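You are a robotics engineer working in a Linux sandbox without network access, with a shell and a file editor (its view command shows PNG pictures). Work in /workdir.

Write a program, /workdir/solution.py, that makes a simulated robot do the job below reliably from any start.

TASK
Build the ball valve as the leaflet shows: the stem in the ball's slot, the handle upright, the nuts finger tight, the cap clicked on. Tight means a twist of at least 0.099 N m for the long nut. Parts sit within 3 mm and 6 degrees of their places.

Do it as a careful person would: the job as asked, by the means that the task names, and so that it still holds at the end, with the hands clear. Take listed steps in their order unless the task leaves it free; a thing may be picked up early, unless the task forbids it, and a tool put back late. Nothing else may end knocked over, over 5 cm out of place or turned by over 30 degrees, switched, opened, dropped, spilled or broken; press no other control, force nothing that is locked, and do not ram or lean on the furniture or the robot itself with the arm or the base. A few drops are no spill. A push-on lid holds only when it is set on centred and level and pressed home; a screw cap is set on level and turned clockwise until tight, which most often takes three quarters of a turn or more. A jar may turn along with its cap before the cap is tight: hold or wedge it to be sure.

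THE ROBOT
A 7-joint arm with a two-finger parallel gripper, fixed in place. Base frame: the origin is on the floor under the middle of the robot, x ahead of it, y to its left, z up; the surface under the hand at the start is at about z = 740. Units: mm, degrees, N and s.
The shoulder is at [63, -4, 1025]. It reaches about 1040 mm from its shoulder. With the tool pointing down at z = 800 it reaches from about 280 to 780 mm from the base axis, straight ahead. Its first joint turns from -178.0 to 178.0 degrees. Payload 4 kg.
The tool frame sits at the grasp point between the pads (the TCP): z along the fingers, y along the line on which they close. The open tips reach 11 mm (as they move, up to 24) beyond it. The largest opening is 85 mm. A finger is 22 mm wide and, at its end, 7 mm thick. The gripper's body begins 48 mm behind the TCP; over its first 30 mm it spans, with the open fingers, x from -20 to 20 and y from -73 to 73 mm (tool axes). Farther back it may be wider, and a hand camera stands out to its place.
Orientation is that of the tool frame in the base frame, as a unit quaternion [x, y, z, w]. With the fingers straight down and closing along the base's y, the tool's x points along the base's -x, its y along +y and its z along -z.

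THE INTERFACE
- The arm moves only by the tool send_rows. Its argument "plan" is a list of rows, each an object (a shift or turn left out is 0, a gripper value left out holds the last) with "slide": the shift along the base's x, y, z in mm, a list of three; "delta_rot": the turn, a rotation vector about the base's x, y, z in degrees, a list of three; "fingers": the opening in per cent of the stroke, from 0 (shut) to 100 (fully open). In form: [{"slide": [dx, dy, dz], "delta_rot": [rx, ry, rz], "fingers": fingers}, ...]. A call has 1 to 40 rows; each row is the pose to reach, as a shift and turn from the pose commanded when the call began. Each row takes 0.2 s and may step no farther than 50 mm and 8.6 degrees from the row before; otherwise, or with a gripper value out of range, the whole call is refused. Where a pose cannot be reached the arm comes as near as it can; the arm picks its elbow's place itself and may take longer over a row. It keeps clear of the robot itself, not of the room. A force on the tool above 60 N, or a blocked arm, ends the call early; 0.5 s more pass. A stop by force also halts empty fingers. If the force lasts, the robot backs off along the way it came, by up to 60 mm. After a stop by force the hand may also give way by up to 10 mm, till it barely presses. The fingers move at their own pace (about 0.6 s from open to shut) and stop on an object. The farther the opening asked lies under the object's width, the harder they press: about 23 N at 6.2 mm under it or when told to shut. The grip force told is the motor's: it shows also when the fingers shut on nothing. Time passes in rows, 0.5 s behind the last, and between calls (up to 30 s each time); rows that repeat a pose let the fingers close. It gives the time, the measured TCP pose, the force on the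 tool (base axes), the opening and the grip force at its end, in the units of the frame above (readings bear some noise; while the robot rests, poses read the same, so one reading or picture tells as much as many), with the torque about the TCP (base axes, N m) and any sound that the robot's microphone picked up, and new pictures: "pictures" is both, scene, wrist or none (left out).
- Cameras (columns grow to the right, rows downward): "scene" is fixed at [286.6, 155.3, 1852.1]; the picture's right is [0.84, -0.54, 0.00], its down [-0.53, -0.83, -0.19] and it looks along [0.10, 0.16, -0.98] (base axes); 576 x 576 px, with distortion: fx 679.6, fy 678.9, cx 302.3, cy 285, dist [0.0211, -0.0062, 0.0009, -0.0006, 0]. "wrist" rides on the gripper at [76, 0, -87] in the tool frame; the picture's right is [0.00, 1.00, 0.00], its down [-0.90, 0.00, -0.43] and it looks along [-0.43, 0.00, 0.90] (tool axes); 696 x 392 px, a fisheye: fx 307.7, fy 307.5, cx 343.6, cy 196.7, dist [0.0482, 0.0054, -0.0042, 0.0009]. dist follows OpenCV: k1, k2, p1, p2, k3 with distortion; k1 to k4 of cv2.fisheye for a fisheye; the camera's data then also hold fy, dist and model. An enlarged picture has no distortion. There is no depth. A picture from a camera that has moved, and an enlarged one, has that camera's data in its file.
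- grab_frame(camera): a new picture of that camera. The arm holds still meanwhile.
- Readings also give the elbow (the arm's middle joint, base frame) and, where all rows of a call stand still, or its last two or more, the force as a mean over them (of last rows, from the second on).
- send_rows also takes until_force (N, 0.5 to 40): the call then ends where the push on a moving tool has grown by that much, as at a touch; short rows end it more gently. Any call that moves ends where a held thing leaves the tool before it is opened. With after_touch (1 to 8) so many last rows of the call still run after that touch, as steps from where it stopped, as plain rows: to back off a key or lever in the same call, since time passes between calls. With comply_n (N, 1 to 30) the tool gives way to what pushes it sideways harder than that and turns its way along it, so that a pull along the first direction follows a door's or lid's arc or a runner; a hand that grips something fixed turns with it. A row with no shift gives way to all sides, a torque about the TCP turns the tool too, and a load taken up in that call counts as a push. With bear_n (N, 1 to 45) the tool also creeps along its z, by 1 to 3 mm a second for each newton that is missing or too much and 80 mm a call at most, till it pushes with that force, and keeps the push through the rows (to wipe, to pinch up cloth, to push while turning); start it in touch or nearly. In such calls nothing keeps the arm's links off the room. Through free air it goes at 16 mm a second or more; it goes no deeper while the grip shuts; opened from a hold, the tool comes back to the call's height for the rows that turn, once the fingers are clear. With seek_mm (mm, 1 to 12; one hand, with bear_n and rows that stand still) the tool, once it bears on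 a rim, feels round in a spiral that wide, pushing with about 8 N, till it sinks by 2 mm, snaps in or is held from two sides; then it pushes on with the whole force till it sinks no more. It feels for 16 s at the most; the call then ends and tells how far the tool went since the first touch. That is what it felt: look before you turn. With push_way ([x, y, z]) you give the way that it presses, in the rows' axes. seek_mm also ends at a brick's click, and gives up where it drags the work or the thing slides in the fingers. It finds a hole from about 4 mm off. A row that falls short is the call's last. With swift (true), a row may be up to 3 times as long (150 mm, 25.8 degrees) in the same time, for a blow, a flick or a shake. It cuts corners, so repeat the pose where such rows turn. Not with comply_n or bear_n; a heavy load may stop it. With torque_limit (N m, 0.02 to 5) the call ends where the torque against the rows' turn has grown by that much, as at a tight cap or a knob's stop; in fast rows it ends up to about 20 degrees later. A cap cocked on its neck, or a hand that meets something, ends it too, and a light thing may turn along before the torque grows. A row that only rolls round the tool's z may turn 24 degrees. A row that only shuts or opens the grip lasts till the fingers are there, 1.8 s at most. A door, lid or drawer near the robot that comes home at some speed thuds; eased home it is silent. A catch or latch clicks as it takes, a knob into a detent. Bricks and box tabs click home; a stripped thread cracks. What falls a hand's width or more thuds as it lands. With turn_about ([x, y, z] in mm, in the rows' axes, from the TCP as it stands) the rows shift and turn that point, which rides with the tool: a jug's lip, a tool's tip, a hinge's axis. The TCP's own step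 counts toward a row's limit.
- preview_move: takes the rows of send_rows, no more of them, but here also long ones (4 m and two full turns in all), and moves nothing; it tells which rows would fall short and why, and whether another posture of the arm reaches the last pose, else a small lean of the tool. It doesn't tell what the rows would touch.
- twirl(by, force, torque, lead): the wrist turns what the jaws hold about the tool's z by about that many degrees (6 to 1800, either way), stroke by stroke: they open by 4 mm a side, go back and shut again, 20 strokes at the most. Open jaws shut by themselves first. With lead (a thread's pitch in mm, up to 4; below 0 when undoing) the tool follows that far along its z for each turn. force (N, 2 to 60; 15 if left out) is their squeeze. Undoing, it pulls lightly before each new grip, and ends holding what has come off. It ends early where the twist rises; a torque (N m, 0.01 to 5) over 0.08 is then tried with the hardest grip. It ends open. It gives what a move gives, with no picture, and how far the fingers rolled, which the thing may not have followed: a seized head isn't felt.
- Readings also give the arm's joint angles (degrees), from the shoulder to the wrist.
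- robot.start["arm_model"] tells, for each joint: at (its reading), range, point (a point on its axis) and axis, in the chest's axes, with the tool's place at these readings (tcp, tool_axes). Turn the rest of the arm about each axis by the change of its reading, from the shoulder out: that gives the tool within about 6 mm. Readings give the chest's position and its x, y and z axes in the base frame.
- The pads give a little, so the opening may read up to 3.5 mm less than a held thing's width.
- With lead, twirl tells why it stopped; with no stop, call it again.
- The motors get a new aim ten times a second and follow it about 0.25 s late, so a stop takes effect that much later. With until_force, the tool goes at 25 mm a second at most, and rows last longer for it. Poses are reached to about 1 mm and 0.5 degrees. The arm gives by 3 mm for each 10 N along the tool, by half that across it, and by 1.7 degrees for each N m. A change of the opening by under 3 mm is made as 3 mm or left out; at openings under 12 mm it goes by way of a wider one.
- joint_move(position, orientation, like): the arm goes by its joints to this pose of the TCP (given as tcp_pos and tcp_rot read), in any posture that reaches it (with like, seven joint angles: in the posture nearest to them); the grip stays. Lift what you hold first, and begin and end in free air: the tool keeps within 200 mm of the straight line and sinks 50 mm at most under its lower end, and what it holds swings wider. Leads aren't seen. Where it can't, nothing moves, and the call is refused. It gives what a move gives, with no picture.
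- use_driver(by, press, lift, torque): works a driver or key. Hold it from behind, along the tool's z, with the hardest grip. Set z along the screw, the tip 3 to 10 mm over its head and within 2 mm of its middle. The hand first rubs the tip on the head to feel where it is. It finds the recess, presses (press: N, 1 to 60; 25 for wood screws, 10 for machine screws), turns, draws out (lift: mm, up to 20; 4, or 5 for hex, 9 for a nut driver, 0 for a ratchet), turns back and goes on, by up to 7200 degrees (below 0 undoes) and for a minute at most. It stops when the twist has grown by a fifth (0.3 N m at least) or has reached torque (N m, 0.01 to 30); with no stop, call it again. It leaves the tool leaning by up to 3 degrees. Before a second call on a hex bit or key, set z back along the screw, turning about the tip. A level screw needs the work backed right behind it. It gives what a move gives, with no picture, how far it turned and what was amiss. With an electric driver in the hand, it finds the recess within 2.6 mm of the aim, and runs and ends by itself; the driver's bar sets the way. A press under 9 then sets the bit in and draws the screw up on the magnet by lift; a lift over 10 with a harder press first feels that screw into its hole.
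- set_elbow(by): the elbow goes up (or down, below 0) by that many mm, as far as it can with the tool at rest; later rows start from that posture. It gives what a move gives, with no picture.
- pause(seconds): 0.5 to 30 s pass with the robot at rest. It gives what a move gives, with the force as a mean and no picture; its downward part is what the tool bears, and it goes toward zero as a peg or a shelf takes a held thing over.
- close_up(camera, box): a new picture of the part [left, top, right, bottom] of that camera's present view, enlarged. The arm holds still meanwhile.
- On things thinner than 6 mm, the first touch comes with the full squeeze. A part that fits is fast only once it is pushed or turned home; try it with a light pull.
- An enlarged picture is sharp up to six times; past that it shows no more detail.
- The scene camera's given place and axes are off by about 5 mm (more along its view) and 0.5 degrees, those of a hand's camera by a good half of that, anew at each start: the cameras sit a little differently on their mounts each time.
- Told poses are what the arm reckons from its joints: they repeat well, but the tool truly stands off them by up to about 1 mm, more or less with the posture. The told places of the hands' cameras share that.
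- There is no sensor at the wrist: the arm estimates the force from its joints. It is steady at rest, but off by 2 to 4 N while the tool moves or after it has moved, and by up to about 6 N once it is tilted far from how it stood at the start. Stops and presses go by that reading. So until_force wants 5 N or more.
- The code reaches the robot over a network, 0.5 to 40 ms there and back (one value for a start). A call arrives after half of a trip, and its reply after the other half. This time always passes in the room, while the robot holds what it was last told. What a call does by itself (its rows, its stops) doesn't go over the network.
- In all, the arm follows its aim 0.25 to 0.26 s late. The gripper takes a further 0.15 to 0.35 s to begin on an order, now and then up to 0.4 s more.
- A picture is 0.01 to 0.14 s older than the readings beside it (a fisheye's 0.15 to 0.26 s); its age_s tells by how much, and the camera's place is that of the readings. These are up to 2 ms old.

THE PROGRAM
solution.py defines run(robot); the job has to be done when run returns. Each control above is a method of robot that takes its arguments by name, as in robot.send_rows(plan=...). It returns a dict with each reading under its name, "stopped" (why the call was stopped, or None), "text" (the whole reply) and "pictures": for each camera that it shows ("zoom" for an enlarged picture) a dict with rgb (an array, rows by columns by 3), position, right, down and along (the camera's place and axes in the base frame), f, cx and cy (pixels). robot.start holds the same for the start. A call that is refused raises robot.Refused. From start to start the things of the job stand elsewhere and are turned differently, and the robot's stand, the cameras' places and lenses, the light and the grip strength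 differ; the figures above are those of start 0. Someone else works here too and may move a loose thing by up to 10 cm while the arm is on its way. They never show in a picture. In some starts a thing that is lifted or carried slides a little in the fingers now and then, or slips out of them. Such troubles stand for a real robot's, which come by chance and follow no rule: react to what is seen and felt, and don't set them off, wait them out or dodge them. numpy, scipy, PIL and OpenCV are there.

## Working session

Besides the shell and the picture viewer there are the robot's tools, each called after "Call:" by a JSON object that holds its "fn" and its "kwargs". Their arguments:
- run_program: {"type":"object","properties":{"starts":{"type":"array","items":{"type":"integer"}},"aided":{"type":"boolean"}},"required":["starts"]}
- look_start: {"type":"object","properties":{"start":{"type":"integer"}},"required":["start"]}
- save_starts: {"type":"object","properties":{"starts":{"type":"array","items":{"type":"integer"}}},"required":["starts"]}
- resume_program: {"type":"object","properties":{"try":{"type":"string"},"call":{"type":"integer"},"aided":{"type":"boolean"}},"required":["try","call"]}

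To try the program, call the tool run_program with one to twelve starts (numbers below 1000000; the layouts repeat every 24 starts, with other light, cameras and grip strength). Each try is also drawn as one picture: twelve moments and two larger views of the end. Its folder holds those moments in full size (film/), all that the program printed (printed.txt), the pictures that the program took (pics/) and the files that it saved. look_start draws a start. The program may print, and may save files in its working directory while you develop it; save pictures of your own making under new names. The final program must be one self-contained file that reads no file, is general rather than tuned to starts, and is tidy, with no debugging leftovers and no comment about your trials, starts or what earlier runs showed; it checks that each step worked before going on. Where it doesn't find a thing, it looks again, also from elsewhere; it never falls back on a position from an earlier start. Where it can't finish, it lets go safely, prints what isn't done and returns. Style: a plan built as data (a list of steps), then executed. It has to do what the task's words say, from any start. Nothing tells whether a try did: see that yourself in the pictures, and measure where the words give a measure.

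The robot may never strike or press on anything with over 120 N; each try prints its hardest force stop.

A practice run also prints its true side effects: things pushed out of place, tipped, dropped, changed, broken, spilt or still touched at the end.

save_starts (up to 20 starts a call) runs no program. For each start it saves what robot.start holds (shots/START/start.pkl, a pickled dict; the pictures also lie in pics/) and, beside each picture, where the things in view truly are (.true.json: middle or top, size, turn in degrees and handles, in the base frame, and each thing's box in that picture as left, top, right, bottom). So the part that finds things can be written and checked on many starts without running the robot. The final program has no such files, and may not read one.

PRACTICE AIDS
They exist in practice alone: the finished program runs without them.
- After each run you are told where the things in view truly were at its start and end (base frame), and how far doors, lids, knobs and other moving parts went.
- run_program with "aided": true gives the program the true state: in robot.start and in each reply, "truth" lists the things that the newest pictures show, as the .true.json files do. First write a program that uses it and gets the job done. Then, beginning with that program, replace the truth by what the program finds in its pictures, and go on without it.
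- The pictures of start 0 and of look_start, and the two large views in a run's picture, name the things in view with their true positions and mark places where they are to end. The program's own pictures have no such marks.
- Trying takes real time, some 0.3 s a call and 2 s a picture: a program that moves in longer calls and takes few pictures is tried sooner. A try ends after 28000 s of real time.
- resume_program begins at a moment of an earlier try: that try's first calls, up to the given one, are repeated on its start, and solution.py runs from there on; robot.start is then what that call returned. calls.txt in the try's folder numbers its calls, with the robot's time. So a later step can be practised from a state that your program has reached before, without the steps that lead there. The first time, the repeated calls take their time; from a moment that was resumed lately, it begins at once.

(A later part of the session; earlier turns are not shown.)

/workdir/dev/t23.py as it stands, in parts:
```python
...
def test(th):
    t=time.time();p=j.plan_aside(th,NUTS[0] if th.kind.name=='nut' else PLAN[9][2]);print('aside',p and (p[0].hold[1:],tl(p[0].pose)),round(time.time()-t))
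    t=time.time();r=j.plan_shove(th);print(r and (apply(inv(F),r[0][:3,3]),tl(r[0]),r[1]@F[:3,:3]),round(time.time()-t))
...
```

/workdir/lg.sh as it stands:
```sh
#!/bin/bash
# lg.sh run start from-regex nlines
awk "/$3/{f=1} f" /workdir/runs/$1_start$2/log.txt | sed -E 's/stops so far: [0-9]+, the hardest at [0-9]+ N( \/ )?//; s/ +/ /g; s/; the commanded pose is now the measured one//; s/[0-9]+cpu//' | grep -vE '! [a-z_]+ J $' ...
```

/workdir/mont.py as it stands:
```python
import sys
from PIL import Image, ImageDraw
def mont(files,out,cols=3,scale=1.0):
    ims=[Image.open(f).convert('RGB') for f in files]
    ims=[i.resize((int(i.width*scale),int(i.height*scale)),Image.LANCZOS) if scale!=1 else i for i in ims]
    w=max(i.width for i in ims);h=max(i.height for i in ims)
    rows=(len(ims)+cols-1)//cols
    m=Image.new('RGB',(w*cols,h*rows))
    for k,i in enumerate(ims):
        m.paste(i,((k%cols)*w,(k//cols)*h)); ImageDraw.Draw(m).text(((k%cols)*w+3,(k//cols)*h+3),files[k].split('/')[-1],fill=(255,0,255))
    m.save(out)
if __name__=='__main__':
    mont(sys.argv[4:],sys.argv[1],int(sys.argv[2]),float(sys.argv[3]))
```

Call:
{"fn": "run_program", "kwargs": {"starts": [60,62,64,67,68,69,70,71], "aided": true}}

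```text
start 60: the program ran to its end; ended at 813 s after 502 calls; force stops 0; side effects: none; picture: runs/040_start60/film.png
truly, at the start (base frame, mm): body seal middle [575.0, 276.0, 755.0], turned -90.0 degrees; body seal middle [575.0, 357.0, 755.0], turned -98.0 degrees; ball seat middle [641.0, 137.0, 746.0], turned 100.0 degrees; ball seat middle [498.0, 372.0, 745.0], turned -69.0 degrees; slotted ball middle [769.0, 315.0, 756.0], turned 8.0 degrees; centre body middle [421.0, 199.0, 763.0], turned -15.0 degrees; upper valve end middle [308.0, 43.0, 755.0], turned 62.0 degrees; stud washer middle [566.0, -58.0, 755.0], turned -100.0 degrees; stud washer middle [582.0, -124.0, 747.0], turned -89.0 degrees; stud washer middle [530.0, -115.0, 747.0], turned -91.0 degrees; stud washer middle [547.0, -175.0, 747.0], turned -83.0 degrees; valve stem middle [410.0, -57.0, 752.0], turned -90.0 degrees; gland ring middle [415.0, -109.0, 757.0], turned -90.0 degrees; wing handle middle [415.0, -161.0, 781.0], turned -90.0 degrees; long nut middle [522.0, 223.0, 746.0], turned 144.0 degrees; long nut middle [342.0, -46.0, 746.0], turned 122.0 degrees
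truly, at the end (base frame, mm): body seal middle [516.0, 100.0, 779.0], turned -63.0 degrees; ball seat middle [515.0, 100.0, 820.0], turned -68.0 degrees; centre body middle [511.0, 101.0, 804.0], turned -90.0 degrees; upper valve end middle [515.0, 100.0, 836.0], turned 90.0 degrees; stud washer middle [566.0, -58.0, 755.0], turned -100.0 degrees; stud washer middle [582.0, -124.0, 747.0], turned -89.0 degrees; stud washer middle [530.0, -115.0, 747.0], turned -91.0 degrees; stud washer middle [547.0, -175.0, 747.0], turned -83.0 degrees; valve stem middle [471.0, 101.0, 802.0], turned -90.0 degrees; gland ring middle [415.0, -109.0, 757.0], turned -90.0 degrees; wing handle middle [415.0, -161.0, 781.0], turned -90.0 degrees; long nut middle [522.0, 223.0, 746.0], turned 144.0 degrees; long nut middle [342.0, -46.0, 746.0], turned 122.0 degrees; long nut middle [620.0, 71.0, 746.0], turned 78.0 degrees; long nut middle [392.0, 22.0, 746.0], turned -103.0 degrees; stem cap middle [431.0, -206.0, 754.0], turned -87.0 degrees
The valve is built.

start 62: the program ran to its end; ended at 1132 s after 717 calls; force stops 0; side effects: bv stem is still touched; picture: runs/040_start62/film.png
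truly, at the start (base frame, mm): body seal middle [353.0, 673.0, 755.0], turned -45.0 degrees; body seal middle [298.0, 728.0, 755.0], turned -45.0 degrees; ball seat middle [355.0, 409.0, 746.0], turned -126.0 degrees; ball seat middle [255.0, 617.0, 745.0], turned -78.0 degrees; slotted ball middle [108.0, 694.0, 756.0], turned 144.0 degrees; centre body middle [250.0, 452.0, 763.0], turned 20.0 degrees; upper valve end middle [159.0, 574.0, 755.0], turned 63.0 degrees; stud washer middle [594.0, 386.0, 747.0], turned -45.0 degrees; stud washer middle [616.0, 348.0, 747.0], turned -30.0 degrees; stud washer middle [654.0, 369.0, 752.0], turned -48.0 degrees; stud washer middle [675.0, 328.0, 747.0], turned -35.0 degrees; valve stem middle [474.0, 321.0, 752.0], turned -45.0 degrees; gland ring middle [512.0, 287.0, 757.0], turned -45.0 degrees; wing handle middle [549.0, 250.0, 781.0], turned -45.0 degrees; long nut middle [613.0, 152.0, 746.0], turned -48.0 degrees; long nut middle [327.0, 312.0, 746.0], turned 145.0 degrees
truly, at the end (base frame, mm): body seal middle [435.0, 506.0, 779.0], turned -96.0 degrees; body seal middle [298.0, 728.0, 755.0], turned -45.0 degrees; ball seat middle [255.0, 617.0, 745.0], turned -78.0 degrees; centre body middle [438.0, 510.0, 804.0], turned 135.0 degrees; upper valve end middle [159.0, 574.0, 755.0], turned 63.0 degrees; stud washer middle [594.0, 386.0, 747.0], turned -45.0 degrees; stud washer middle [616.0, 348.0, 747.0], turned -30.0 degrees; stud washer middle [654.0, 369.0, 752.0], turned -48.0 degrees; stud washer middle [675.0, 328.0, 747.0], turned -35.0 degrees; valve stem middle [375.0, 443.0, 803.0], turned -45.0 degrees; gland ring middle [512.0, 287.0, 757.0], turned -45.0 degrees; wing handle middle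 [549.0, 250.0, 781.0], turned -45.0 degrees; long nut middle [613.0, 152.0, 746.0], turned -48.0 degrees; long nut middle [327.0, 312.0, 746.0], turned 145.0 degrees; long nut middle [714.0, 221.0, 746.0], turned -141.0 degrees; long nut middle [820.0, 330.0, 746.0], turned 139.0 degrees
stem: the stem has slid in the fingers
stem: the stem has slid in the fingers
stem: the stem has slid in the fingers
stem: the stem has slid in the fingers
stem: the stem has slid in the fingers

start 64: the program ran to its end; ended at 777 s after 485 calls; force stops 0; side effects: none; picture: runs/040_start64/film.png
truly, at the start (base frame, mm): body seal middle [278.0, 599.0, 755.0], turned -42.0 degrees; body seal middle [220.0, 658.0, 755.0], turned -47.0 degrees; ball seat middle [512.0, 458.0, 746.0], turned 119.0 degrees; ball seat middle [148.0, 531.0, 745.0], turned -34.0 degrees; slotted ball middle [165.0, 353.0, 756.0], turned 61.0 degrees; centre body middle [267.0, 282.0, 763.0], turned -70.0 degrees; upper valve end middle [79.0, 597.0, 755.0], turned 142.0 degrees; stud washer middle [523.0, 368.0, 755.0], turned -45.0 degrees; stud washer middle [565.0, 261.0, 747.0], turned -33.0 degrees; stud washer middle [589.0, 235.0, 747.0], turned -47.0 degrees; stud washer middle [629.0, 262.0, 755.0], turned -45.0 degrees; valve stem middle [401.0, 250.0, 752.0], turned -45.0 degrees; gland ring middle [441.0, 216.0, 757.0], turned -45.0 degrees; wing handle middle [478.0, 180.0, 781.0], turned -45.0 degrees; long nut middle [533.0, 300.0, 752.0], turned 134.0 degrees; long nut middle [398.0, 297.0, 750.0], turned 143.0 degrees
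truly, at the end (base frame, mm): body seal middle [364.0, 435.0, 779.0], turned -17.0 degrees; ball seat middle [365.0, 435.0, 820.0], turned -28.0 degrees; centre body middle [361.0, 432.0, 804.0], turned -45.0 degrees; upper valve end middle [364.0, 435.0, 836.0], turned 135.0 degrees; stud washer middle [523.0, 368.0, 755.0], turned -45.0 degrees; stud washer middle [565.0, 261.0, 747.0], turned -33.0 degrees; stud washer middle [589.0, 235.0, 747.0], turned -47.0 degrees; stud washer middle [629.0, 262.0, 755.0], turned -45.0 degrees; valve stem middle [333.0, 404.0, 802.0], turned -45.0 degrees; gland ring middle [441.0, 216.0, 757.0], turned -45.0 degrees; wing handle middle [478.0, 180.0, 781.0], turned -45.0 degrees; long nut middle [533.0, 300.0, 752.0], turned 134.0 degrees; long nut middle [398.0, 297.0, 750.0], turned 142.0 degrees; long nut middle [566.0, 430.0, 746.0], turned 90.0 degrees; long nut middle [411.0, 334.0, 746.0], turned 83.0 degrees; stem cap middle [515.0, 166.0, 754.0], turned -51.0 degrees
The valve is built.

start 67: the program ran to its end; ended at 1038 s after 648 calls; force stops 0; side effects: none; picture: runs/040_start67/film.png
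truly, at the start (base frame, mm): body seal middle [247.0, 708.0, 755.0], turned -45.0 degrees; body seal middle [194.0, 764.0, 755.0], turned -43.0 degrees; ball seat middle [321.0, 730.0, 746.0], turned 95.0 degrees; ball seat middle [76.0, 629.0, 745.0], turned -53.0 degrees; slotted ball middle [140.0, 537.0, 756.0], turned 55.0 degrees; centre body middle [-14.0, 672.0, 763.0], turned -160.0 degrees; upper valve end middle [212.0, 463.0, 755.0], turned 119.0 degrees; stud washer middle [459.0, 429.0, 747.0], turned -46.0 degrees; stud washer middle [516.0, 393.0, 747.0], turned -23.0 degrees; stud washer middle [563.0, 353.0, 747.0], turned -45.0 degrees; stud washer middle [594.0, 368.0, 755.0], turned -45.0 degrees; valve stem middle [366.0, 356.0, 752.0], turned -45.0 degrees; gland ring middle [406.0, 323.0, 757.0], turned -45.0 degrees; wing handle middle [443.0, 286.0, 781.0], turned -45.0 degrees; long nut middle [671.0, 324.0, 746.0], turned -125.0 degrees; long nut middle [199.0, 615.0, 746.0], turned -88.0 degrees
truly, at the end (base frame, mm): body seal middle [329.0, 542.0, 779.0], turned -42.0 degrees; ball seat middle [329.0, 541.0, 820.0], turned -105.0 degrees; slotted ball middle [329.0, 542.0, 803.0], turned -46.0 degrees; centre body middle [326.0, 539.0, 804.0], turned -45.0 degrees; upper valve end middle [329.0, 541.0, 836.0], turned 135.0 degrees; stud washer middle [459.0, 429.0, 747.0], turned -46.0 degrees; stud washer middle [516.0, 393.0, 747.0], turned -23.0 degrees; stud washer middle [563.0, 353.0, 747.0], turned -45.0 degrees; stud washer middle [594.0, 368.0, 755.0], turned -45.0 degrees; valve stem middle [298.0, 510.0, 802.0], turned -45.0 degrees; gland ring middle [406.0, 323.0, 757.0], turned -45.0 degrees; wing handle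 middle [443.0, 286.0, 781.0], turned -45.0 degrees; long nut middle [671.0, 324.0, 746.0], turned -125.0 degrees; long nut middle [199.0, 615.0, 746.0], turned -88.0 degrees; long nut middle [426.0, 342.0, 752.0], turned 72.0 degrees; long nut middle [236.0, 328.0, 746.0], turned 121.0 degrees
lower seat, cup up: the seat slipped out of the fingers
lower seat, cup up: the fingers did not get hold of the seat
upper seal: the fingers did not get hold of the seal
upper seal: the fingers did not get hold of the seal
The valve is built.

start 68: the program ran to its end; ended at 1456 s after 821 calls; force stops 0; side effects: none; picture: runs/040_start68/film.png
truly, at the start (base frame, mm): body seal middle [317.0, 566.0, 755.0], turned -45.0 degrees; body seal middle [261.0, 632.0, 755.0], turned -43.0 degrees; ball seat middle [185.0, 395.0, 746.0], turned -73.0 degrees; ball seat middle [229.0, 485.0, 745.0], turned -33.0 degrees; slotted ball middle [259.0, 746.0, 756.0], turned -148.0 degrees; centre body middle [66.0, 515.0, 763.0], turned 136.0 degrees; upper valve end middle [282.0, 317.0, 755.0], turned 104.0 degrees; stud washer middle [554.0, 289.0, 747.0], turned -54.0 degrees; stud washer middle [584.0, 311.0, 747.0], turned -46.0 degrees; stud washer middle [570.0, 253.0, 747.0], turned -48.0 degrees; stud washer middle [643.0, 220.0, 751.0], turned -42.0 degrees; valve stem middle [436.0, 214.0, 752.0], turned -45.0 degrees; gland ring middle [477.0, 181.0, 757.0], turned -45.0 degrees; wing handle middle [513.0, 144.0, 781.0], turned -45.0 degrees; long nut middle [350.0, 267.0, 746.0], turned 108.0 degrees; long nut middle [771.0, 221.0, 746.0], turned -8.0 degrees
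truly, at the end (base frame, mm): body seal middle [400.0, 400.0, 779.0], turned -42.0 degrees; ball seat middle [400.0, 400.0, 820.0], turned -20.0 degrees; centre body middle [397.0, 397.0, 804.0], turned -45.0 degrees; upper valve end middle [400.0, 400.0, 836.0], turned -45.0 degrees; stud washer middle [554.0, 289.0, 747.0], turned -54.0 degrees; stud washer middle [584.0, 311.0, 747.0], turned -46.0 degrees; stud washer middle [570.0, 253.0, 747.0], turned -48.0 degrees; stud washer middle [643.0, 220.0, 751.0], turned -42.0 degrees; valve stem middle [368.0, 368.0, 802.0], turned 136.0 degrees; gland ring middle [477.0, 181.0, 757.0], turned -45.0 degrees; wing handle middle [513.0, 144.0, 781.0], turned -45.0 degrees; long nut middle [350.0, 267.0, 746.0], turned 108.0 degrees; long nut middle [771.0, 221.0, 746.0], turned -8.0 degrees; long nut middle [721.0, 278.0, 746.0], turned -28.0 degrees; long nut middle [519.0, 219.0, 746.0], turned 176.0 degrees; stem cap middle [555.0, 124.0, 754.0], turned -49.0 degrees
lower seal: the seal slipped out of the fingers
lower seat, cup up: the seat slipped out of the fingers
lower seat, cup up: the seat is not at its place
lower seat, cup up: the seat is not at its place
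ball, slot to the front: the ball slipped out of the fingers
centre body: the body slipped out of the fingers
centre body: something lies where the body was to be put down
stem: the stem slipped out of the fingers
upper seat, cup down: the seat slipped out of the fingers
upper seal: the fingers did not get hold of the seal
upper seal: the seal slipped out of the fingers
upper end: the end slipped out of the fingers
The valve is built.

start 69: the program ran to its end; ended at 739 s after 400 calls; force stops 0; side effects: bv ball on the floor; picture: runs/040_start69/film.png
truly, at the start (base frame, mm): body seal middle [247.0, 642.0, 755.0], turned -45.0 degrees; body seal middle [191.0, 692.0, 755.0], turned -45.0 degrees; ball seat middle [52.0, 782.0, 746.0], turned 29.0 degrees; ball seat middle [160.0, 622.0, 745.0], turned -36.0 degrees; slotted ball middle [253.0, 331.0, 756.0], turned 140.0 degrees; centre body middle [94.0, 491.0, 763.0], turned 96.0 degrees; upper valve end middle [-8.0, 663.0, 755.0], turned -99.0 degrees; stud washer middle [488.0, 403.0, 755.0], turned -45.0 degrees; stud washer middle [523.0, 368.0, 755.0], turned -45.0 degrees; stud washer middle [553.0, 305.0, 747.0], turned -41.0 degrees; stud washer middle [583.0, 287.0, 755.0], turned -49.0 degrees; valve stem middle [366.0, 285.0, 752.0], turned -45.0 degrees; gland ring middle [406.0, 252.0, 757.0], turned -45.0 degrees; wing handle middle [443.0, 215.0, 781.0], turned -45.0 degrees; long nut middle [304.0, 275.0, 746.0], turned 59.0 degrees; long nut middle [215.0, 423.0, 746.0], turned 69.0 degrees
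truly, at the end (base frame, mm): 
lower seal: the seal slipped out of the fingers
lower seat, cup up: the seat slipped out of the fingers
lower seat, cup up: the fingers did not get hold of the seat
ball, slot to the front: the ball slipped out of the fingers
ball, slot to the front: no ball was found
ball, slot to the front: no ball was found
ball, slot to the front: the ball has been moved
ball, slot to the front: the fingers did not get hold of the ball

start 70: the program ran to its end; ended at 1396 s after 745 calls; force stops 0; side effects: none; picture: runs/040_start70/film.png
truly, at the start (base frame, mm): body seal middle [434.0, 606.0, 755.0], turned -45.0 degrees; body seal middle [364.0, 660.0, 755.0], turned -49.0 degrees; ball seat middle [613.0, 481.0, 746.0], turned 20.0 degrees; ball seat middle [318.0, 518.0, 745.0], turned -60.0 degrees; slotted ball middle [378.0, 475.0, 756.0], turned 115.0 degrees; centre body middle [276.0, 734.0, 763.0], turned -116.0 degrees; upper valve end middle [176.0, 558.0, 755.0], turned -50.0 degrees; stud washer middle [660.0, 350.0, 752.0], turned -49.0 degrees; stud washer middle [692.0, 293.0, 747.0], turned -32.0 degrees; stud washer middle [726.0, 246.0, 747.0], turned -45.0 degrees; stud washer middle [770.0, 262.0, 755.0], turned -54.0 degrees; valve stem middle [542.0, 250.0, 752.0], turned -45.0 degrees; gland ring middle [583.0, 216.0, 757.0], turned -45.0 degrees; wing handle middle [619.0, 180.0, 781.0], turned -45.0 degrees; long nut middle [467.0, 535.0, 746.0], turned 32.0 degrees; long nut middle [485.0, 288.0, 746.0], turned -175.0 degrees
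truly, at the end (base frame, mm): body seal middle [452.0, 479.0, 758.0], turned -95.0 degrees; ball seat middle [506.0, 435.0, 786.0], turned 73.0 degrees; ball seat middle [506.0, 435.0, 820.0], turned -42.0 degrees; slotted ball middle [506.0, 435.0, 803.0], turned 135.0 degrees; centre body middle [503.0, 432.0, 804.0], turned -45.0 degrees; upper valve end middle [176.0, 558.0, 755.0], turned -50.0 degrees; stud washer middle [660.0, 350.0, 752.0], turned -49.0 degrees; stud washer middle [692.0, 293.0, 747.0], turned -32.0 degrees; stud washer middle [726.0, 246.0, 747.0], turned -45.0 degrees; stud washer middle [770.0, 262.0, 755.0], turned -54.0 degrees; valve stem middle [474.0, 403.0, 802.0], turned 135.0 degrees; gland ring middle [583.0, 216.0, 757.0], turned -45.0 degrees; wing handle middle [619.0, 180.0, 781.0], turned -45.0 degrees; long nut middle [467.0, 535.0, 746.0], turned 67.0 degrees; long nut middle [484.0, 288.0, 746.0], turned -90.0 degrees; long nut middle [636.0, 254.0, 746.0], turned 33.0 degrees
lower seal: the seal slipped out of the fingers
lower seat, cup up: the arm did not get there
lower seat, cup up: the seat slipped out of the fingers
ball, slot to the front: the ball slipped out of the fingers
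centre body: the body slipped out of the fingers
stem: the stem slipped out of the fingers
stem: the stem slipped out of the fingers
stem: the fingers did not get hold of the stem
upper seat, cup down: the seat slipped out of the fingers
upper seal: the seal slipped out of the fingers
upper seal: no seal was found
upper seal: no seal was found
upper seal: no seal was found
upper seal: no seal was found

start 71: the program ran to its end; ended at 1375 s after 701 calls; force stops 0; side effects: none; picture: runs/040_start71/film.png
truly, at the start (base frame, mm): body seal middle [282.0, 602.0, 755.0], turned -45.0 degrees; body seal middle [227.0, 657.0, 755.0], turned -45.0 degrees; ball seat middle [433.0, 317.0, 746.0], turned 43.0 degrees; ball seat middle [195.0, 528.0, 745.0], turned -21.0 degrees; slotted ball middle [298.0, 746.0, 756.0], turned 108.0 degrees; centre body middle [332.0, 272.0, 763.0], turned -49.0 degrees; upper valve end middle [79.0, 663.0, 755.0], turned 166.0 degrees; stud washer middle [523.0, 368.0, 755.0], turned -45.0 degrees; stud washer middle [544.0, 301.0, 747.0], turned -46.0 degrees; stud washer middle [572.0, 268.0, 747.0], turned -37.0 degrees; stud washer middle [629.0, 262.0, 755.0], turned -45.0 degrees; valve stem middle [401.0, 250.0, 752.0], turned -45.0 degrees; gland ring middle [441.0, 216.0, 757.0], turned -45.0 degrees; wing handle middle [478.0, 180.0, 781.0], turned -45.0 degrees; long nut middle [605.0, 180.0, 750.0], turned -63.0 degrees; long nut middle [610.0, 128.0, 746.0], turned -152.0 degrees
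truly, at the end (base frame, mm): body seal middle [285.0, 456.0, 749.0], turned 59.0 degrees; body seal middle [364.0, 435.0, 779.0], turned -77.0 degrees; ball seat middle [364.0, 436.0, 820.0], turned -114.0 degrees; slotted ball middle [365.0, 436.0, 803.0], turned 136.0 degrees; centre body middle [362.0, 432.0, 804.0], turned -45.0 degrees; upper valve end middle [79.0, 663.0, 755.0], turned 166.0 degrees; stud washer middle [523.0, 368.0, 755.0], turned -45.0 degrees; stud washer middle [544.0, 301.0, 747.0], turned -46.0 degrees; stud washer middle [572.0, 268.0, 747.0], turned -37.0 degrees; stud washer middle [629.0, 262.0, 755.0], turned -45.0 degrees; gland ring middle [441.0, 216.0, 757.0], turned -45.0 degrees; wing handle middle [478.0, 180.0, 781.0], turned -45.0 degrees; long nut middle [605.0, 180.0, 750.0], turned -63.0 degrees; long nut middle [610.0, 128.0, 746.0], turned -152.0 degrees; long nut middle [485.0, 284.0, 746.0], turned -86.0 degrees; long nut middle [508.0, 330.0, 752.0], turned 28.0 degrees
lower seal: the seal slipped out of the fingers
lower seat, cup up: the seat slipped out of the fingers
ball, slot to the front: the ball slipped out of the fingers
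centre body: the body slipped out of the fingers
stem: the stem slipped out of the fingers
stem: no stem was found
stem: no stem was found
upper seat, cup down: the seat slipped out of the fingers
upper seal: the seal slipped out of the fingers
upper seal: the seal slipped out of the fingers
upper seal: the fingers did not get hold of the seal
upper seal: the fingers met something beside the seal
upper seal: the fingers met something beside the seal
```

```bash
cd /workdir
for s in 60 62 64 67; do echo "--- $s"; grep -E "SABOT|sabot|plan_aside w|SETBACK|LOST|  measure (body|end|seat|ball)" runs/040_start$s/log.txt | sed -E 's/ +/ /g; s/fits \[[^]]*\]//; s/[0-9]+cpu//' | cut -c1-140 | head -14; done
```

```text
--- 60
[84 153s] SABOTAGE seat [180. 0. 0.]
[90 162s] measure seat 0.85 [-36.8 125.5 5.5 -0. -0.1 89.2]  true-est [ 0.26 -0.28 0.58] tilt 0 yaw -170  s007
[90 162s] plan_aside w41.8 s0 o51.8 pick yaw 109 tilt 40 roll -66 -> [-225. -100. 20.9] yaw 120 tilt -50 roll -128 
[110 195s] measure seat 0.82 [-228.2 -93.8 20.9 80.9 -46.9 -46.8]  true-est [ 0.73 -1.07 -0.21] tilt 90 yaw -60  s010
[110 195s] plan_aside w41.8 s0 o51.8 pick yaw 120 tilt 30 roll -83 -> [-300. -125. 12.1] yaw 120 tilt -40 roll -130 
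[124 214s] SABOTAGE done
[130 220s] measure seat 0.81 [-301.3 -126.2 5.4 128.4 126.2 0.1]  true-est [-0.11 -0.7 -0.85] tilt 180 yaw 23  s013
[136 227s] measure seat 0.85 [-271.6 -16.7 5.4 128.4 126.2 0.1]  true-est [ 0.14 -1.17 -0.75] tilt 180 yaw 21  s015
[136 227s] plan_aside w41.8 s0 o51.8 pick yaw 90 tilt 0 roll -137 -> [-275. -125. 16.2] yaw 120 tilt -55 roll -132 
[136 227s] plan_aside w41.8 s0 o51.8 pick yaw 179 tilt 40 roll -38 -> [-200. -175. 20.9] yaw 90 tilt -50 roll -153 
[156 261s] measure seat 0.86 [-271.8 -16.7 5.5 127.9 126.6 0.1]  true-est [ 0.28 -1.22 -0.75] tilt 180 yaw 21  s018
[162 267s] measure seat 0.8 [-200.2 -168.4 20.9 69.1 69.5 69.6]  true-est [ 0.79 -0.47 -0.23] tilt 90 yaw -90  s020
[162 267s] plan_aside w41.8 s0 o51.8 pick yaw 90 tilt 0 roll -136 -> [-275. -125. 16.2] yaw 120 tilt -55 roll -132 
[183 293s] measure seat 0.89 [-276.8 -125.8 5.5 -0. -0.1 90.9]  true-est [ 0.41 -1.07 0.17] tilt 0 yaw -98  s023
--- 62
[93 170s] measure seat 0.78 [ 12.5 -124.7 5.5 0.1 -0.2 44.2]  true-est [-0.01 1.32 0.05] tilt 0 yaw -81  s007
[117 200s] SABOTAGE ball [ 25.85 -87.28 -25.85]
[123 210s] measure ball 0.4 [-363.5 -97.5 15.8 0.1 -0.2 46.5]  true-est [-0.24 0.9 -1.06] tilt 0 yaw -171  s013
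[123 210s] plan_aside w41.4 s6 o51.4 pick yaw -133 tilt 0 roll 5 -> [ 25. -125. 15.8] yaw 105 tilt 0 roll -83 
[126 216s] pick SETBACK the ball has been moved [0.01] s014
[126 216s] sabotage setback the ball has been moved
[126 216s] SABOTAGE done
[138 232s] measure ball 0.34 [-413.5 -126.9 15.8 0.1 -0.2 42.1]  true-est [-0.41 1.35 -1.23] tilt 0 yaw -171  s018
[157 264s] plan_aside w41.4 s6 o51.4 pick yaw -89 tilt 0 roll 45 -> [ 25. -125. 15.8] yaw -75 tilt 0 roll 97 
[178 297s] measure ball 0.37 [ 25.4 -125.9 15.8 0.1 -0.2 43.4]  true-est [ 1.23 1.12 -0.27] tilt 0 yaw -157  s027
[217 358s] SABOTAGE body [180. 0. 0.]
[224 370s] measure body 0.54 [ -96.9 -166.5 21.8 0. -0.2 64.7]  true-est [ 4.67 -0.72 0.38] tilt 0 yaw 65  s038
[224 370s] plan_aside w59.6 s2 o69.6 pick yaw -115 tilt 0 roll 42 -> [ 25. -125. 21.8] yaw -45 tilt 0 roll 127 
[244 401s] measure body 0.56 [ 24.2 -125.5 21.8 -0.1 -0.2 135.2]  true-est [3.09 4.25 0.74] tilt 0 yaw 135  s041
--- 64
[92 168s] measure seat 0.87 [ 88.1 120.4 5.4 0. 0.1 45. ]  true-est [0.62 0.69 0.26] tilt 0 yaw 164  s007
[122 212s] measure ball 0.31 [ -84. -198.1 15.8 0. 0.1 45.3]  true-est [ 0.91 -0.06 0.32] tilt 0 yaw 106  s013
[153 256s] SABOTAGE body [ 0. -78.3 0. ]
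[160 269s] measure body 0.63 [ 40.7 -173.4 21.8 -0. 0.1 -24.7]  true-est [-1.45 -3.11 1.15] tilt 0 yaw -25  s022
[160 269s] plan_aside w75.8 s6 o85.8 pick yaw 65 tilt 0 roll -124 -> [ -74.9 -150. 36.9] yaw -75 tilt -55 roll 116 
[178 306s] SABOTAGE done
[184 316s] measure body 0.56 [ -57.3 -141.5 33.6 -106.9 -12.6 -131.1]  true-est [0.51 4.79 0.45] tilt 78 yaw -166  s025
[184 316s] plan_aside w75.8 s6 o85.8 pick yaw 135 tilt -10 roll -88 -> [ -50. -125. 34.6] yaw 75 tilt -55 roll -145 
[184 316s] plan_aside w75.8 s6 o85.8 pick yaw -77 tilt 10 roll 75 -> [-150. -175. 33.6] yaw -45 tilt 10 roll 92 
[204 346s] measure body 0.5 [-149.5 -175.1 33.6 -88.9 -36.8 -109. ]  true-est [-2.15 4.7 0.6 ] tilt 78 yaw -135  s028
[204 346s] plan_aside w75.8 s6 o85.8 pick yaw 135 tilt -10 roll -87 -> [ -50. -125. 34.6] yaw 75 tilt -55 roll -145 
[226 382s] measure body 0.62 [ -72.7 -122.4 21.8 0.1 0.1 158.3]  true-est [1.8 4.17 1.26] tilt 0 yaw 158  s031
[289 485s] measure seat 0.82 [-221.4 -84.5 5.5 -166.2 -69. 0.1]  true-est [ 0.63 0.49 -0.2 ] tilt 180 yaw 11  s042
[353 574s] SABOTAGE end [180. 0. 0.]
--- 67
[91 166s] measure seat 0.85 [-240.6 -116.6 5.5 -166.3 -68.7 0. ]  true-est [-0.77 -0.35 -0.85] tilt 180 yaw -8  s007
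[97 176s] measure seat 0.9 [-139. 128.7 5.5 0. 0. 45.5]  true-est [-0.44 -1.07 0.19] tilt 0 yaw 140  s009
[97 176s] plan_aside w41.8 s0 o51.8 pick yaw 65 tilt 20 roll -134 -> [-200. -200. 5.5] yaw -135 tilt 20 roll -1 
[108 191s] LOST seat [-150.5 52.7 37.6]
[108 191s] SETBACK the seat slipped out of the fingers
[120 211s] measure seat 0.83 [-136.3 90.3 10.8 -1.2 14.1 43.9]  true-est [-0.33 -0.85 -1.13] tilt 14 yaw 155  s015
[131 227s] pick SETBACK the fingers did not get hold of the seat [0.89] s016
[131 227s] SETBACK the fingers did not get hold of the seat
[137 238s] measure seat 0.87 [-135. 108.3 9.3 -7.4 8.2 45.5]  true-est [-0.22 -0.45 -0.66] tilt 11 yaw 147  s018
[137 238s] plan_aside w41.8 s0 o51.8 pick yaw -15 tilt 10 roll 137 -> [-200. -200. 6.1] yaw -135 tilt 21 roll -1 
[157 270s] measure seat 0.9 [-201.1 -199. 5.4 0. 0. 44.2]  true-est [-0.1 -0.72 0.1 ] tilt 0 yaw 27  s021
[181 303s] SABOTAGE ball [ 60.19 -50.5 -85.96]
[187 312s] measure ball 0.36 [-130.6 -135.5 15.8 0. 0. 44.6]  true-est [-0.52 -1.32 -0.26] tilt 0 yaw 100  s027
[187 312s] plan_aside w41.4 s6 o51.4 pick yaw -135 tilt 10 roll 7 -> [-200. -200. 20.3] yaw 135 tilt -55 roll -118 
```

```bash
cd /workdir; ./lg.sh 040 62 "== 4 " 200 190 | grep -vE "guarded|spot" | tail -n +14 | head -32
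```

```text
[282 464s] SABOTAGE done
[288 472s] measure body 0.68 [ 2.5 -151.5 23.8 -142.9 -109.4 -0.3] fits [0.72, 0.72, 0.72, 0.7] true-est [-4.16 2.63 -1.38] tilt 180 yaw 75  s047
[288 472s] plan_fit None 
[288 472s] plan_fit None 
[288 472s] plan_aside w59.6 s4 o69.6 pick yaw 105 tilt -10 roll -105 -> [ -0.1 -150.1 34.6] yaw 75 tilt -55 roll -138 
[288 472s] plan_aside w59.6 s2 o69.6 pick yaw -105 tilt 50 roll 43 -> [-125.1 -125.1 33.6] yaw 105 tilt -52 roll -123 
[300 492s] pick g35.0 0.59 moved [-0.3 0.4 0. -0. -0. 0. ] op 58.9 carry [-0.7 0. -1.22] s048
[310 512s] measure body 0.52 [-124.1 -126.3 33.6 -65.9 50.8 -62.4] fits [0.58, 0.58, 0.58, 0.52] true-est [0.06 0.73 3.6 ] tilt 78 yaw -75  s050
[310 512s] plan_fit None 
[310 512s] plan_aside w59.6 s4 o69.6 pick yaw 105 tilt -10 roll -106 -> [ -0.1 -150.1 34.6] yaw 75 tilt -55 roll -138 
[320 525s] pick g35.0 0.53 moved [-0.2 -0.2 -0. 0. -0. -0. ] op 58.9 carry [ 0.89 0. -0.85] s051
[331 570s] measure body 0.5 [ -40. -145.6 21.8 0. -0.2 87.8] fits [0.57, 0.57, 0.57, 0.55] true-est [-4.79 1.67 0.53] tilt 0 yaw -92  s054
[331 570s] plan_fit w59.6 s2 o69.6 pick yaw 88 tilt 0 roll -108 -> [ 0. 0. 62.8] yaw -0 tilt -0 roll 172 
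[341 582s] pick g34.7 0.58 moved [ 0.2 -0.1 0. -0. -0. 0. ] op 58.9 carry [ 0.65 0. -0.72] s055
[345 594s] line_up firm 0.54 [ 1.1 -0. 0. -0. 0. 0. ] slid 0.56 [ 1. -0.1 0.2 -0. 0.1 0.2] onto 0.57 [ 0.2 -0.1 0. -0. ] op 58.9 s056
[349 599s] line_up firm 0.5 [-0. 0.2 0. -0. 0. 0. ] slid 0.54 [-0.1 0.1 0.3 -0. 0.3 0.2] onto 0.52 [ 0.1 -0.1 -0. 0. ] op 58.9 s057
[358 617s] inspect body True [0.57] coat [0.89 0.97] [ 0. -0. 1.1 0.5 -0.1 -0.3] true-est [0.3 4.51 0.96] tilt 0 yaw -180 s058
[358 617s] == 5 stem
[365 628s] measure stem 0.75 [ 157.8 -102.8 12. 90.1 0.1 0.3] fits [0.79, 0.79, 0.79, 0.78, 0.65, 0.72, 0.62, 0.77, 0.79] true-est [ 1. 1.36 -0.15] tilt 90 yaw 0  s060
[365 628s] plan_fit w12 s2.5 o22 pick yaw 0 tilt 0 roll -172 -> [ 0. -45.2 62.8] yaw -0 tilt -0 roll 171 
[375 641s] pick g34.6 0.72 moved [ 0.4 -0.1 0. -0. 0. -0. ] op 11.5 carry [-0.51 0. -0.77] s061
[378 646s] line_up firm 0.76 [-0.1 0. 0. -0. 0. 0. ] slid 0.77 [ 0.3 0. -0.5 -0.1 0.6 0.1] onto 0.08 [ 0. 0. 0. -0.] op 11.5 s062
[383 654s] line_up firm 0.66 [ 0.6 -0. -0. -0. -0. 0. ] slid 0.75 [ 0.6 -0.1 -0.4 -0.1 -1.4 0.2] onto 0.04 [ 0. 0. 0. -0.] op 11.5 s063
[388 662s] line_up firm 0.62 [ 0.9 0.5 0. -0. -0. 0. ] slid 0.74 [ 0.5 0.5 -0.3 -0.2 -2.6 0.2] onto 0.05 [ 0. 0. 0. -0.] op 11.5 s064
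[393 669s] line_up firm 0.65 [ 0.4 -0.4 -0. -0. -0. 0. ] slid 0.73 [ 0. -0.5 0.2 -0.1 -1.4 0.3] onto 0.08 [ 0. 0. 0. -0.] op 11.5 s065
[398 677s] line_up firm 0.63 [ 0.9 0.5 -0. -0. -0. 0. ] slid 0.75 [-0. 0.4 0.7 -0.2 -2.2 0.4] onto 0.04 [ 0. 0. 0. -0.] op 11.5 s066
[403 684s] line_up firm 0.59 [ 1.1 0.2 0. -0. -0. 0. ] slid 0.77 [ 0.2 0.1 0.3 -0. -3.2 0.4] onto 0.04 [ 0. 0. 0. -0.] op 11.5 s067
[408 692s] line_up firm 0.68 [ 0.6 0.7 -0. 0. -0. -0. ] slid 0.71 [ 0.2 0.7 0.5 0. -1.2 -0.1] onto 0.04 [ 0. 0. 0. -0.] op 11.5 s068
[413 700s] line_up firm 0.58 [ 1. -0.3 0. -0. -0. 0. ] slid 0.75 [ 0.2 -0.3 -0.2 0.1 -4.6 0.1] onto 0.05 [ 0. 0. 0. -0.] op 11.5 s069
[418 707s] line_up firm 0.62 [-0. 0.1 -0. -0. -0. 0. ] slid 0.75 [-0.4 0. -0. 0.1 -2.5 0.1] onto 0.02 [ 0. 0. 0. -0.] op 12.1 s070
[423 715s] line_up firm 0.59 [ 1. 0.3 -0. 0. -0. 0. ] slid 0.74 [-0.5 0.2 1. 0.2 -5.3 0. ] onto 0.03 [ 0. 0. 0. -0.] op 12.1 s071
[424 716s] SETBACK the stem has slid in the fingers
```

```bash
cd /workdir; python3 mont.py /tmp/a.png 3 0.5 runs/040_start62/s054.jpg runs/040_start62/s058.jpg runs/040_start62/s062.jpg; ./lg.sh 040 69 "== 3 " 200 170 | grep -vE "guarded|spot (end|seat|seal|stem|handle|ring|washer|nut|cap|body)|survey" | head -34
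```

```text
[197 344s] == 3 ball, slot to the front
[200 350s] spot ball [0.37]  s031
[203 353s] measure ball 0.33 [ 44.9 -151.9 15.8 0. -0.1 48.4] fits [0.52, 0.52, 0.52, 0.51] true-est [ 1.31 0.81 -0.08] tilt 0 yaw -175  s032
[206 357s] slot 0.05 [ 44.9 -151.7 15.8 0. -0.1 53.2] seen from -24 true-est [ 1.36 0.59 -0.08] tilt 0 yaw -175 s033
[209 361s] slot 0.05 [ 44.9 -151.6 15.8 -0. -0.1 71. ] seen from 18 true-est [ 1.38 0.53 -0.08] tilt 0 yaw -175 s034
[214 370s] slot 0.02 [ 44.7 -151.7 15.8 0.1 -0. -89.2] seen from -1 true-est [ 1.55 0.57 -0.08] tilt 0 yaw -175 s035
[217 374s] slot 0.76 [ 44.6 -151.4 15.8 0.1 0.1 -173.4] seen from 23 true-est [ 1.67 0.29 -0.08] tilt 0 yaw -175 s036
[217 374s] plan_fit w41.4 s6 o51.4 pick yaw -173 tilt 0 roll -9 -> [-0. 0. 62.8] yaw -0 tilt -0 roll 165 
[227 386s] pick g28.9 0.57 moved [ 0.3 -0.5 0. 0. 0. -0. ] op 41.1 carry [0.3 0. 0.23] s037
[228 390s] FUZZ drop ball 18 of 29 [ 16.4 -67.7 137.6]
[229 392s] ! send_rows heard: thud J 
[229 392s] LOST ball [ 7.7 -44.2 137.8]
[229 392s] SETBACK the ball slipped out of the fingers
[229 392s] == retry 3 ball, slot to the front
[230 394s] ! send_rows heard: thud J 
[232 395s] slot 0.28 [-0.1 -0. 62.8 1.1 0.3 -2.7] seen from 2 true-est [ 422.18 -496.66 -781.89] tilt 66 yaw -164 s038
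[236 406s] slot 0.13 [ 0.1 0.1 64.5 -0.9 -0.2 29.4] seen from -1 true-est [ 479.17 -447.87 -783.5 ] tilt 66 yaw -14 s039
[241 418s] slot 0.1 [ -0.1 0.1 63.4 -0.1 1.2 -37.5] seen from 6 true-est [ 479.32 -447.87 -782.45] tilt 66 yaw -14 s040
[241 418s] inspect ball None [0.17, 0.18, 0.2] coat [1. 0.7] [ 0. 0. 0. 0. -0. 0.] true-est [ 479.22 -447.75 -781.82] tilt 66 yaw -14 s041
[244 423s] spot ball []  s042
[244 423s] spot ball []  s043
[247 428s] spot ball [0.07]  s044
[247 428s] spot ball [0.2, 0.2, 0.17, 0.14, 0.07]  s045
[250 437s] spot ball []  s046
[250 437s] spot ball [0.14, 0.1]  s047
[253 441s] measure ball 0.14 [ 147.5 -97. 12.4 -114.8 7. -131.2] fits [0.32, 0.18, 0.16] true-est [ 331.69 -350.73 -731.44] tilt 66 yaw -14  s048
[274 468s] spot ball [0.1, 0.09, 0.07, 0.05, 0.05]  
[274 468s] spot ball [0.48, 0.28, 0.27, 0.25, 0.21, 0.16]  
[277 502s] spot ball []  s049
[277 502s] spot ball []  s050
[281 507s] spot ball []  s051
[281 507s] spot ball [0.16, 0.08, 0.08, 0.07, 0.07, 0.07]  s052
[284 515s] spot ball []  s053
[284 515s] spot ball [0.13, 0.07, 0.07, 0.06]  s054
```

View /tmp/a.png

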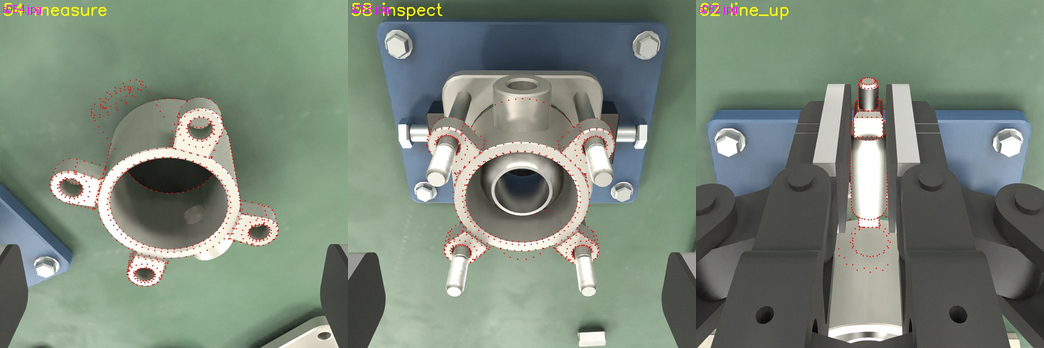

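```bash
cd /workdir; F='guarded|spot (end|seat|ball|stem|handle|ring|washer|nut|cap|body)|survey'; ./lg.sh 040 70 "== 7 " 200 170 | grep -vE "$F" | sed -n '5,22p'; echo; ./lg.sh 040 71 "== 7 " 200 170 | grep -vE "$F" | tail -n 24
```

```text
[611 1080s] pick g12.2 0.75 moved [-0.2 0.1 0. -0. -0. 0. ] op 6.5 carry [ 0.21 0. -0.13] s105
[612 1082s] FUZZ drop seal 6 of 17 [-101.6 1.5 59.6]
[613 1084s] LOST seal [-79.6 1.1 124.2]
[613 1084s] SETBACK the seal slipped out of the fingers
[613 1084s] == retry 7 upper seal
[616 1088s] spot seal []  s106
[616 1088s] spot seal [0.2, 0.16]  s107
[619 1095s] spot seal [0.0]  s108
[619 1095s] spot seal [0.24, 0.17, 0.14, 0.12, 0.1, 0.06]  s109
[640 1118s] spot seal [0.08, 0.01, 0.01, 0.01, 0.01, 0.01]  
[640 1118s] spot seal [0.24, 0.15, 0.05, 0.03, 0.03, 0.03]  
[643 1152s] spot seal []  s110
[643 1152s] spot seal [0.19, 0.17, 0.16, 0.13, 0.13]  s111
[646 1157s] spot seal [0.01]  s112
[646 1157s] spot seal [0.22, 0.21, 0.13, 0.04, 0.04, 0.02]  s113
[646 1157s] SETBACK no seal was found
[646 1157s] == retry 7 upper seal
[668 1183s] spot seal [0.07, 0.02, 0.01, 0.01, 0.01, 0.01]  

[664 1255s] plan_aside w7 s1.35 o17 pick yaw -40 tilt 0 roll 123 -> [ -50. -150. 4.3] yaw 45 tilt -14 roll -157 
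[670 1284s] pick SETBACK the fingers met something beside the seal [0.85] s126
[670 1284s] SETBACK the fingers met something beside the seal
[670 1284s] == retry 7 upper seal
[673 1287s] spot seal [0.75]  s127
[676 1291s] measure seal 0.8 [-71.4 -40.8 8.9 1.4 -15.9 48.9] fits [0.8, 0.8, 0.8] true-est [-0.76 0.91 -0.4 ] tilt 15 yaw 104  s128
[676 1291s] plan_fit None 
[676 1291s] plan_fit None 
[676 1291s] plan_fit None 
[676 1291s] plan_fit None 
[676 1291s] plan_fit None 
[676 1291s] plan_fit None 
[676 1291s] plan_fit None 
[676 1291s] plan_fit None 
[676 1291s] plan_fit None 
[676 1291s] plan_fit None 
[676 1291s] plan_fit None 
[676 1291s] plan_fit None 
[676 1291s] plan_fit None 
[676 1291s] plan_fit None 
[676 1291s] plan_fit None 
[676 1291s] plan_fit None 
[676 1291s] plan_fit None 
[676 1291s] plan_fit None 
```

```bash
cd /workdir; F='guarded|spot (end|seal|ball|handle|ring|washer|nut|cap|body)|survey|line_up'; ./lg.sh 040 68 "== 2 " 200 170 | grep -vE "$F" | sed -n '5,30p'; echo; ./lg.sh 040 71 "== 5 " 200 170 | grep -vE "$F|spot seat" | sed -n '5,34p'; grep -B3 "did not get there" runs/040_start70/log.txt | cut -c1-250 | head -5
```

```text
[124 210s] pick g27.8 0.92 moved [-0.1 0.2 0. 0. 0. -0. ] op 41.2 carry [-0.27 0. -0.66] s011
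[125 213s] FUZZ drop seat 11 of 20 [-70.4 -73.6 118.6]
[126 214s] ! send_rows heard: thud J 
[126 214s] LOST seat [-31.9 -33. 126.4]
[126 214s] SETBACK the seat slipped out of the fingers
[126 214s] == retry 2 lower seat, cup up
[132 227s] inspect seat False [0.34, 0.54] coat [0.57 0.99] [ 0. -0. -4.3 4.6 1.5 -0. ] true-est [-92.45 -66.13 -40.84] tilt 180 yaw 147 s012
[143 253s] inspect seat None [0.38, 0.42, 0.44] coat [0.88 0.02] [ 0. 0. 0. 0. -0. -0.] true-est [-92.45 -66.13 -40.84] tilt 180 yaw 147 s013
[143 253s] SETBACK the seat is not at its place
[143 253s] == retry 2 lower seat, cup up
[155 281s] inspect seat False [0.39, 0.45, 0.53] coat [0.53 0.02] [-0. -0. -4.5 4.2 -2.4 0. ] true-est [-92.45 -66.13 -40.84] tilt 180 yaw 147 s014
[167 310s] inspect seat None [0.33, 0.44, 0.48] coat [0.88 0.94] [ 0. 0. 0. 0. -0. -0.] true-est [-92.45 -66.13 -40.84] tilt 180 yaw 147 s015
[167 310s] SETBACK the seat is not at its place
[167 310s] == retry 2 lower seat, cup up
[179 338s] inspect seat None [0.37, 0.45, 0.49] coat [0.88 0.03] [ 0. 0. 0. 0. -0. -0.] true-est [-92.45 -66.13 -40.84] tilt 180 yaw 147 s016
[182 342s] spot seat []  s017
[182 342s] spot seat []  s018
[185 350s] spot seat [0.8, 0.24, 0.19, 0.18, 0.15, 0.06]  s019
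[189 358s] spot seat [0.84, 0.11, 0.09, 0.09, 0.08, 0.08]  s020
[192 364s] measure seat 0.87 [ -93.1 -65.7 5.4 -166.3 -68.8 -0.1] fits [0.88, 0.88, 0.38, 0.72, 0.87] true-est [ 0.61 -0.41 -0.99] tilt 180 yaw 147  s021
[196 371s] spot seat [0.83, 0.09, 0.09, 0.08]  s022
[199 376s] measure seat 0.8 [-181.3 -60.2 5.4 -166.6 -68. -0.1] fits [0.81, 0.81, 0.38, 0.69, 0.8] true-est [ 1.14 -0.31 -1.06] tilt 180 yaw 12  s023
[199 376s] plan_fit None 
[199 376s] plan_fit None 
[199 376s] plan_aside w41.8 s0 o51.8 pick yaw -15 tilt 0 roll 138 -> [-275. -50. 16.2] yaw -45 tilt -55 roll 124 
[199 376s] plan_aside w41.8 s0 o51.8 pick yaw -115 tilt 40 roll 34 -> [-150. -150. 20.9] yaw -15 tilt -50 roll 154 

[383 640s] pick g40.3 0.74 moved [ 0.1 -0.5 -0. -0. 0. -0. ] op 11.5 carry [ 0.62 0. -1.74] s068
[384 642s] FUZZ drop stem 3 of 16 [109.5 -98.6 24.9]
[385 643s] LOST stem [ 56.7 -89.9 40.4]
[385 643s] SETBACK the stem slipped out of the fingers
[385 643s] == retry 5 stem
[389 650s] spot stem []  s069
[389 650s] spot stem [0.18, 0.13]  s070
[392 658s] spot stem [0.35, 0.09]  s071
[392 658s] spot stem [0.55, 0.43, 0.36, 0.34, 0.34, 0.26]  s072
[395 675s] spot stem [0.12, 0.1, 0.07]  s073
[395 675s] spot stem [0.51, 0.14, 0.14]  s074
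[398 686s] measure stem 0.25 [ 65.5 -47.9 38.8 1.4 0.1 -146.6] fits [0.3, 0.31, 0.27, 0.33, 0.31, 0.32, 0.32, 0.31] true-est [ 29.76 -49.81 -33.56] tilt 90 yaw 1  s075
[419 711s] spot stem [0.42, 0.3, 0.25, 0.25, 0.25, 0.25]  
[419 711s] spot stem [0.53, 0.49, 0.45, 0.45, 0.4, 0.4]  
[422 745s] spot stem [0.12, 0.09, 0.08]  s076
[422 745s] spot stem [0.53, 0.19, 0.14]  s077
[425 755s] measure stem 0.23 [ -64.2 -47.1 38.2 0.4 2.7 -152. ] fits [0.29, 0.27, 0.2, 0.3, 0.27, 0.29, 0.29, 0.29] true-est [159.48 -50.59 -32.93] tilt 90 yaw 1  s078
[428 759s] spot stem [0.22, 0.1, 0.1, 0.07]  s079
[428 759s] spot stem [0.49, 0.39, 0.32, 0.32, 0.26, 0.2]  s080
[431 775s] spot stem [0.12, 0.09, 0.07]  s081
[431 775s] spot stem [0.5, 0.19, 0.14]  s082
[434 785s] measure stem 0.23 [ -64.7 -46.6 37.8 0.9 1.2 -152.4] fits [0.28, 0.28, 0.25, 0.3, 0.27, 0.29, 0.28, 0.29] true-est [159.98 -51.1 -32.54] tilt 90 yaw 1  s083
[434 785s] SETBACK no stem was found
[434 785s] == retry 5 stem
[457 816s] spot stem [0.44, 0.31, 0.31, 0.3, 0.28, 0.22]  
[457 816s] spot stem [0.48, 0.47, 0.38, 0.38, 0.36, 0.35]  
[461 852s] spot stem [0.11, 0.09, 0.07]  s084
[461 852s] spot stem [0.51, 0.15, 0.14, 0.1]  s085
[464 863s] measure stem 0.25 [-64.6 47.2 38.3 -1.6 -1.6 -29.3] fits [0.31, 0.31, 0.27, 0.33, 0.31, 0.33, 0.32, 0.33] true-est [ 159.85 -144.96 -33. ] tilt 90 yaw 1  s086
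[467 866s] spot stem [0.1]  s087
[105 183s]  inspect seal True [0.88] coat [0.63 0.89] [-0.   0.  -0.9 -0.5 -0.  -0. ] true-est [-0.63  0.99  0.83] tilt 0 yaw -69 s008
[105 183s] == 2 lower seat, cup up
[108 187s]  spot seat [0.82, 0.11, 0.1, 0.1] 0cpu s009
[115 215s] SETBACK the arm did not get there
```

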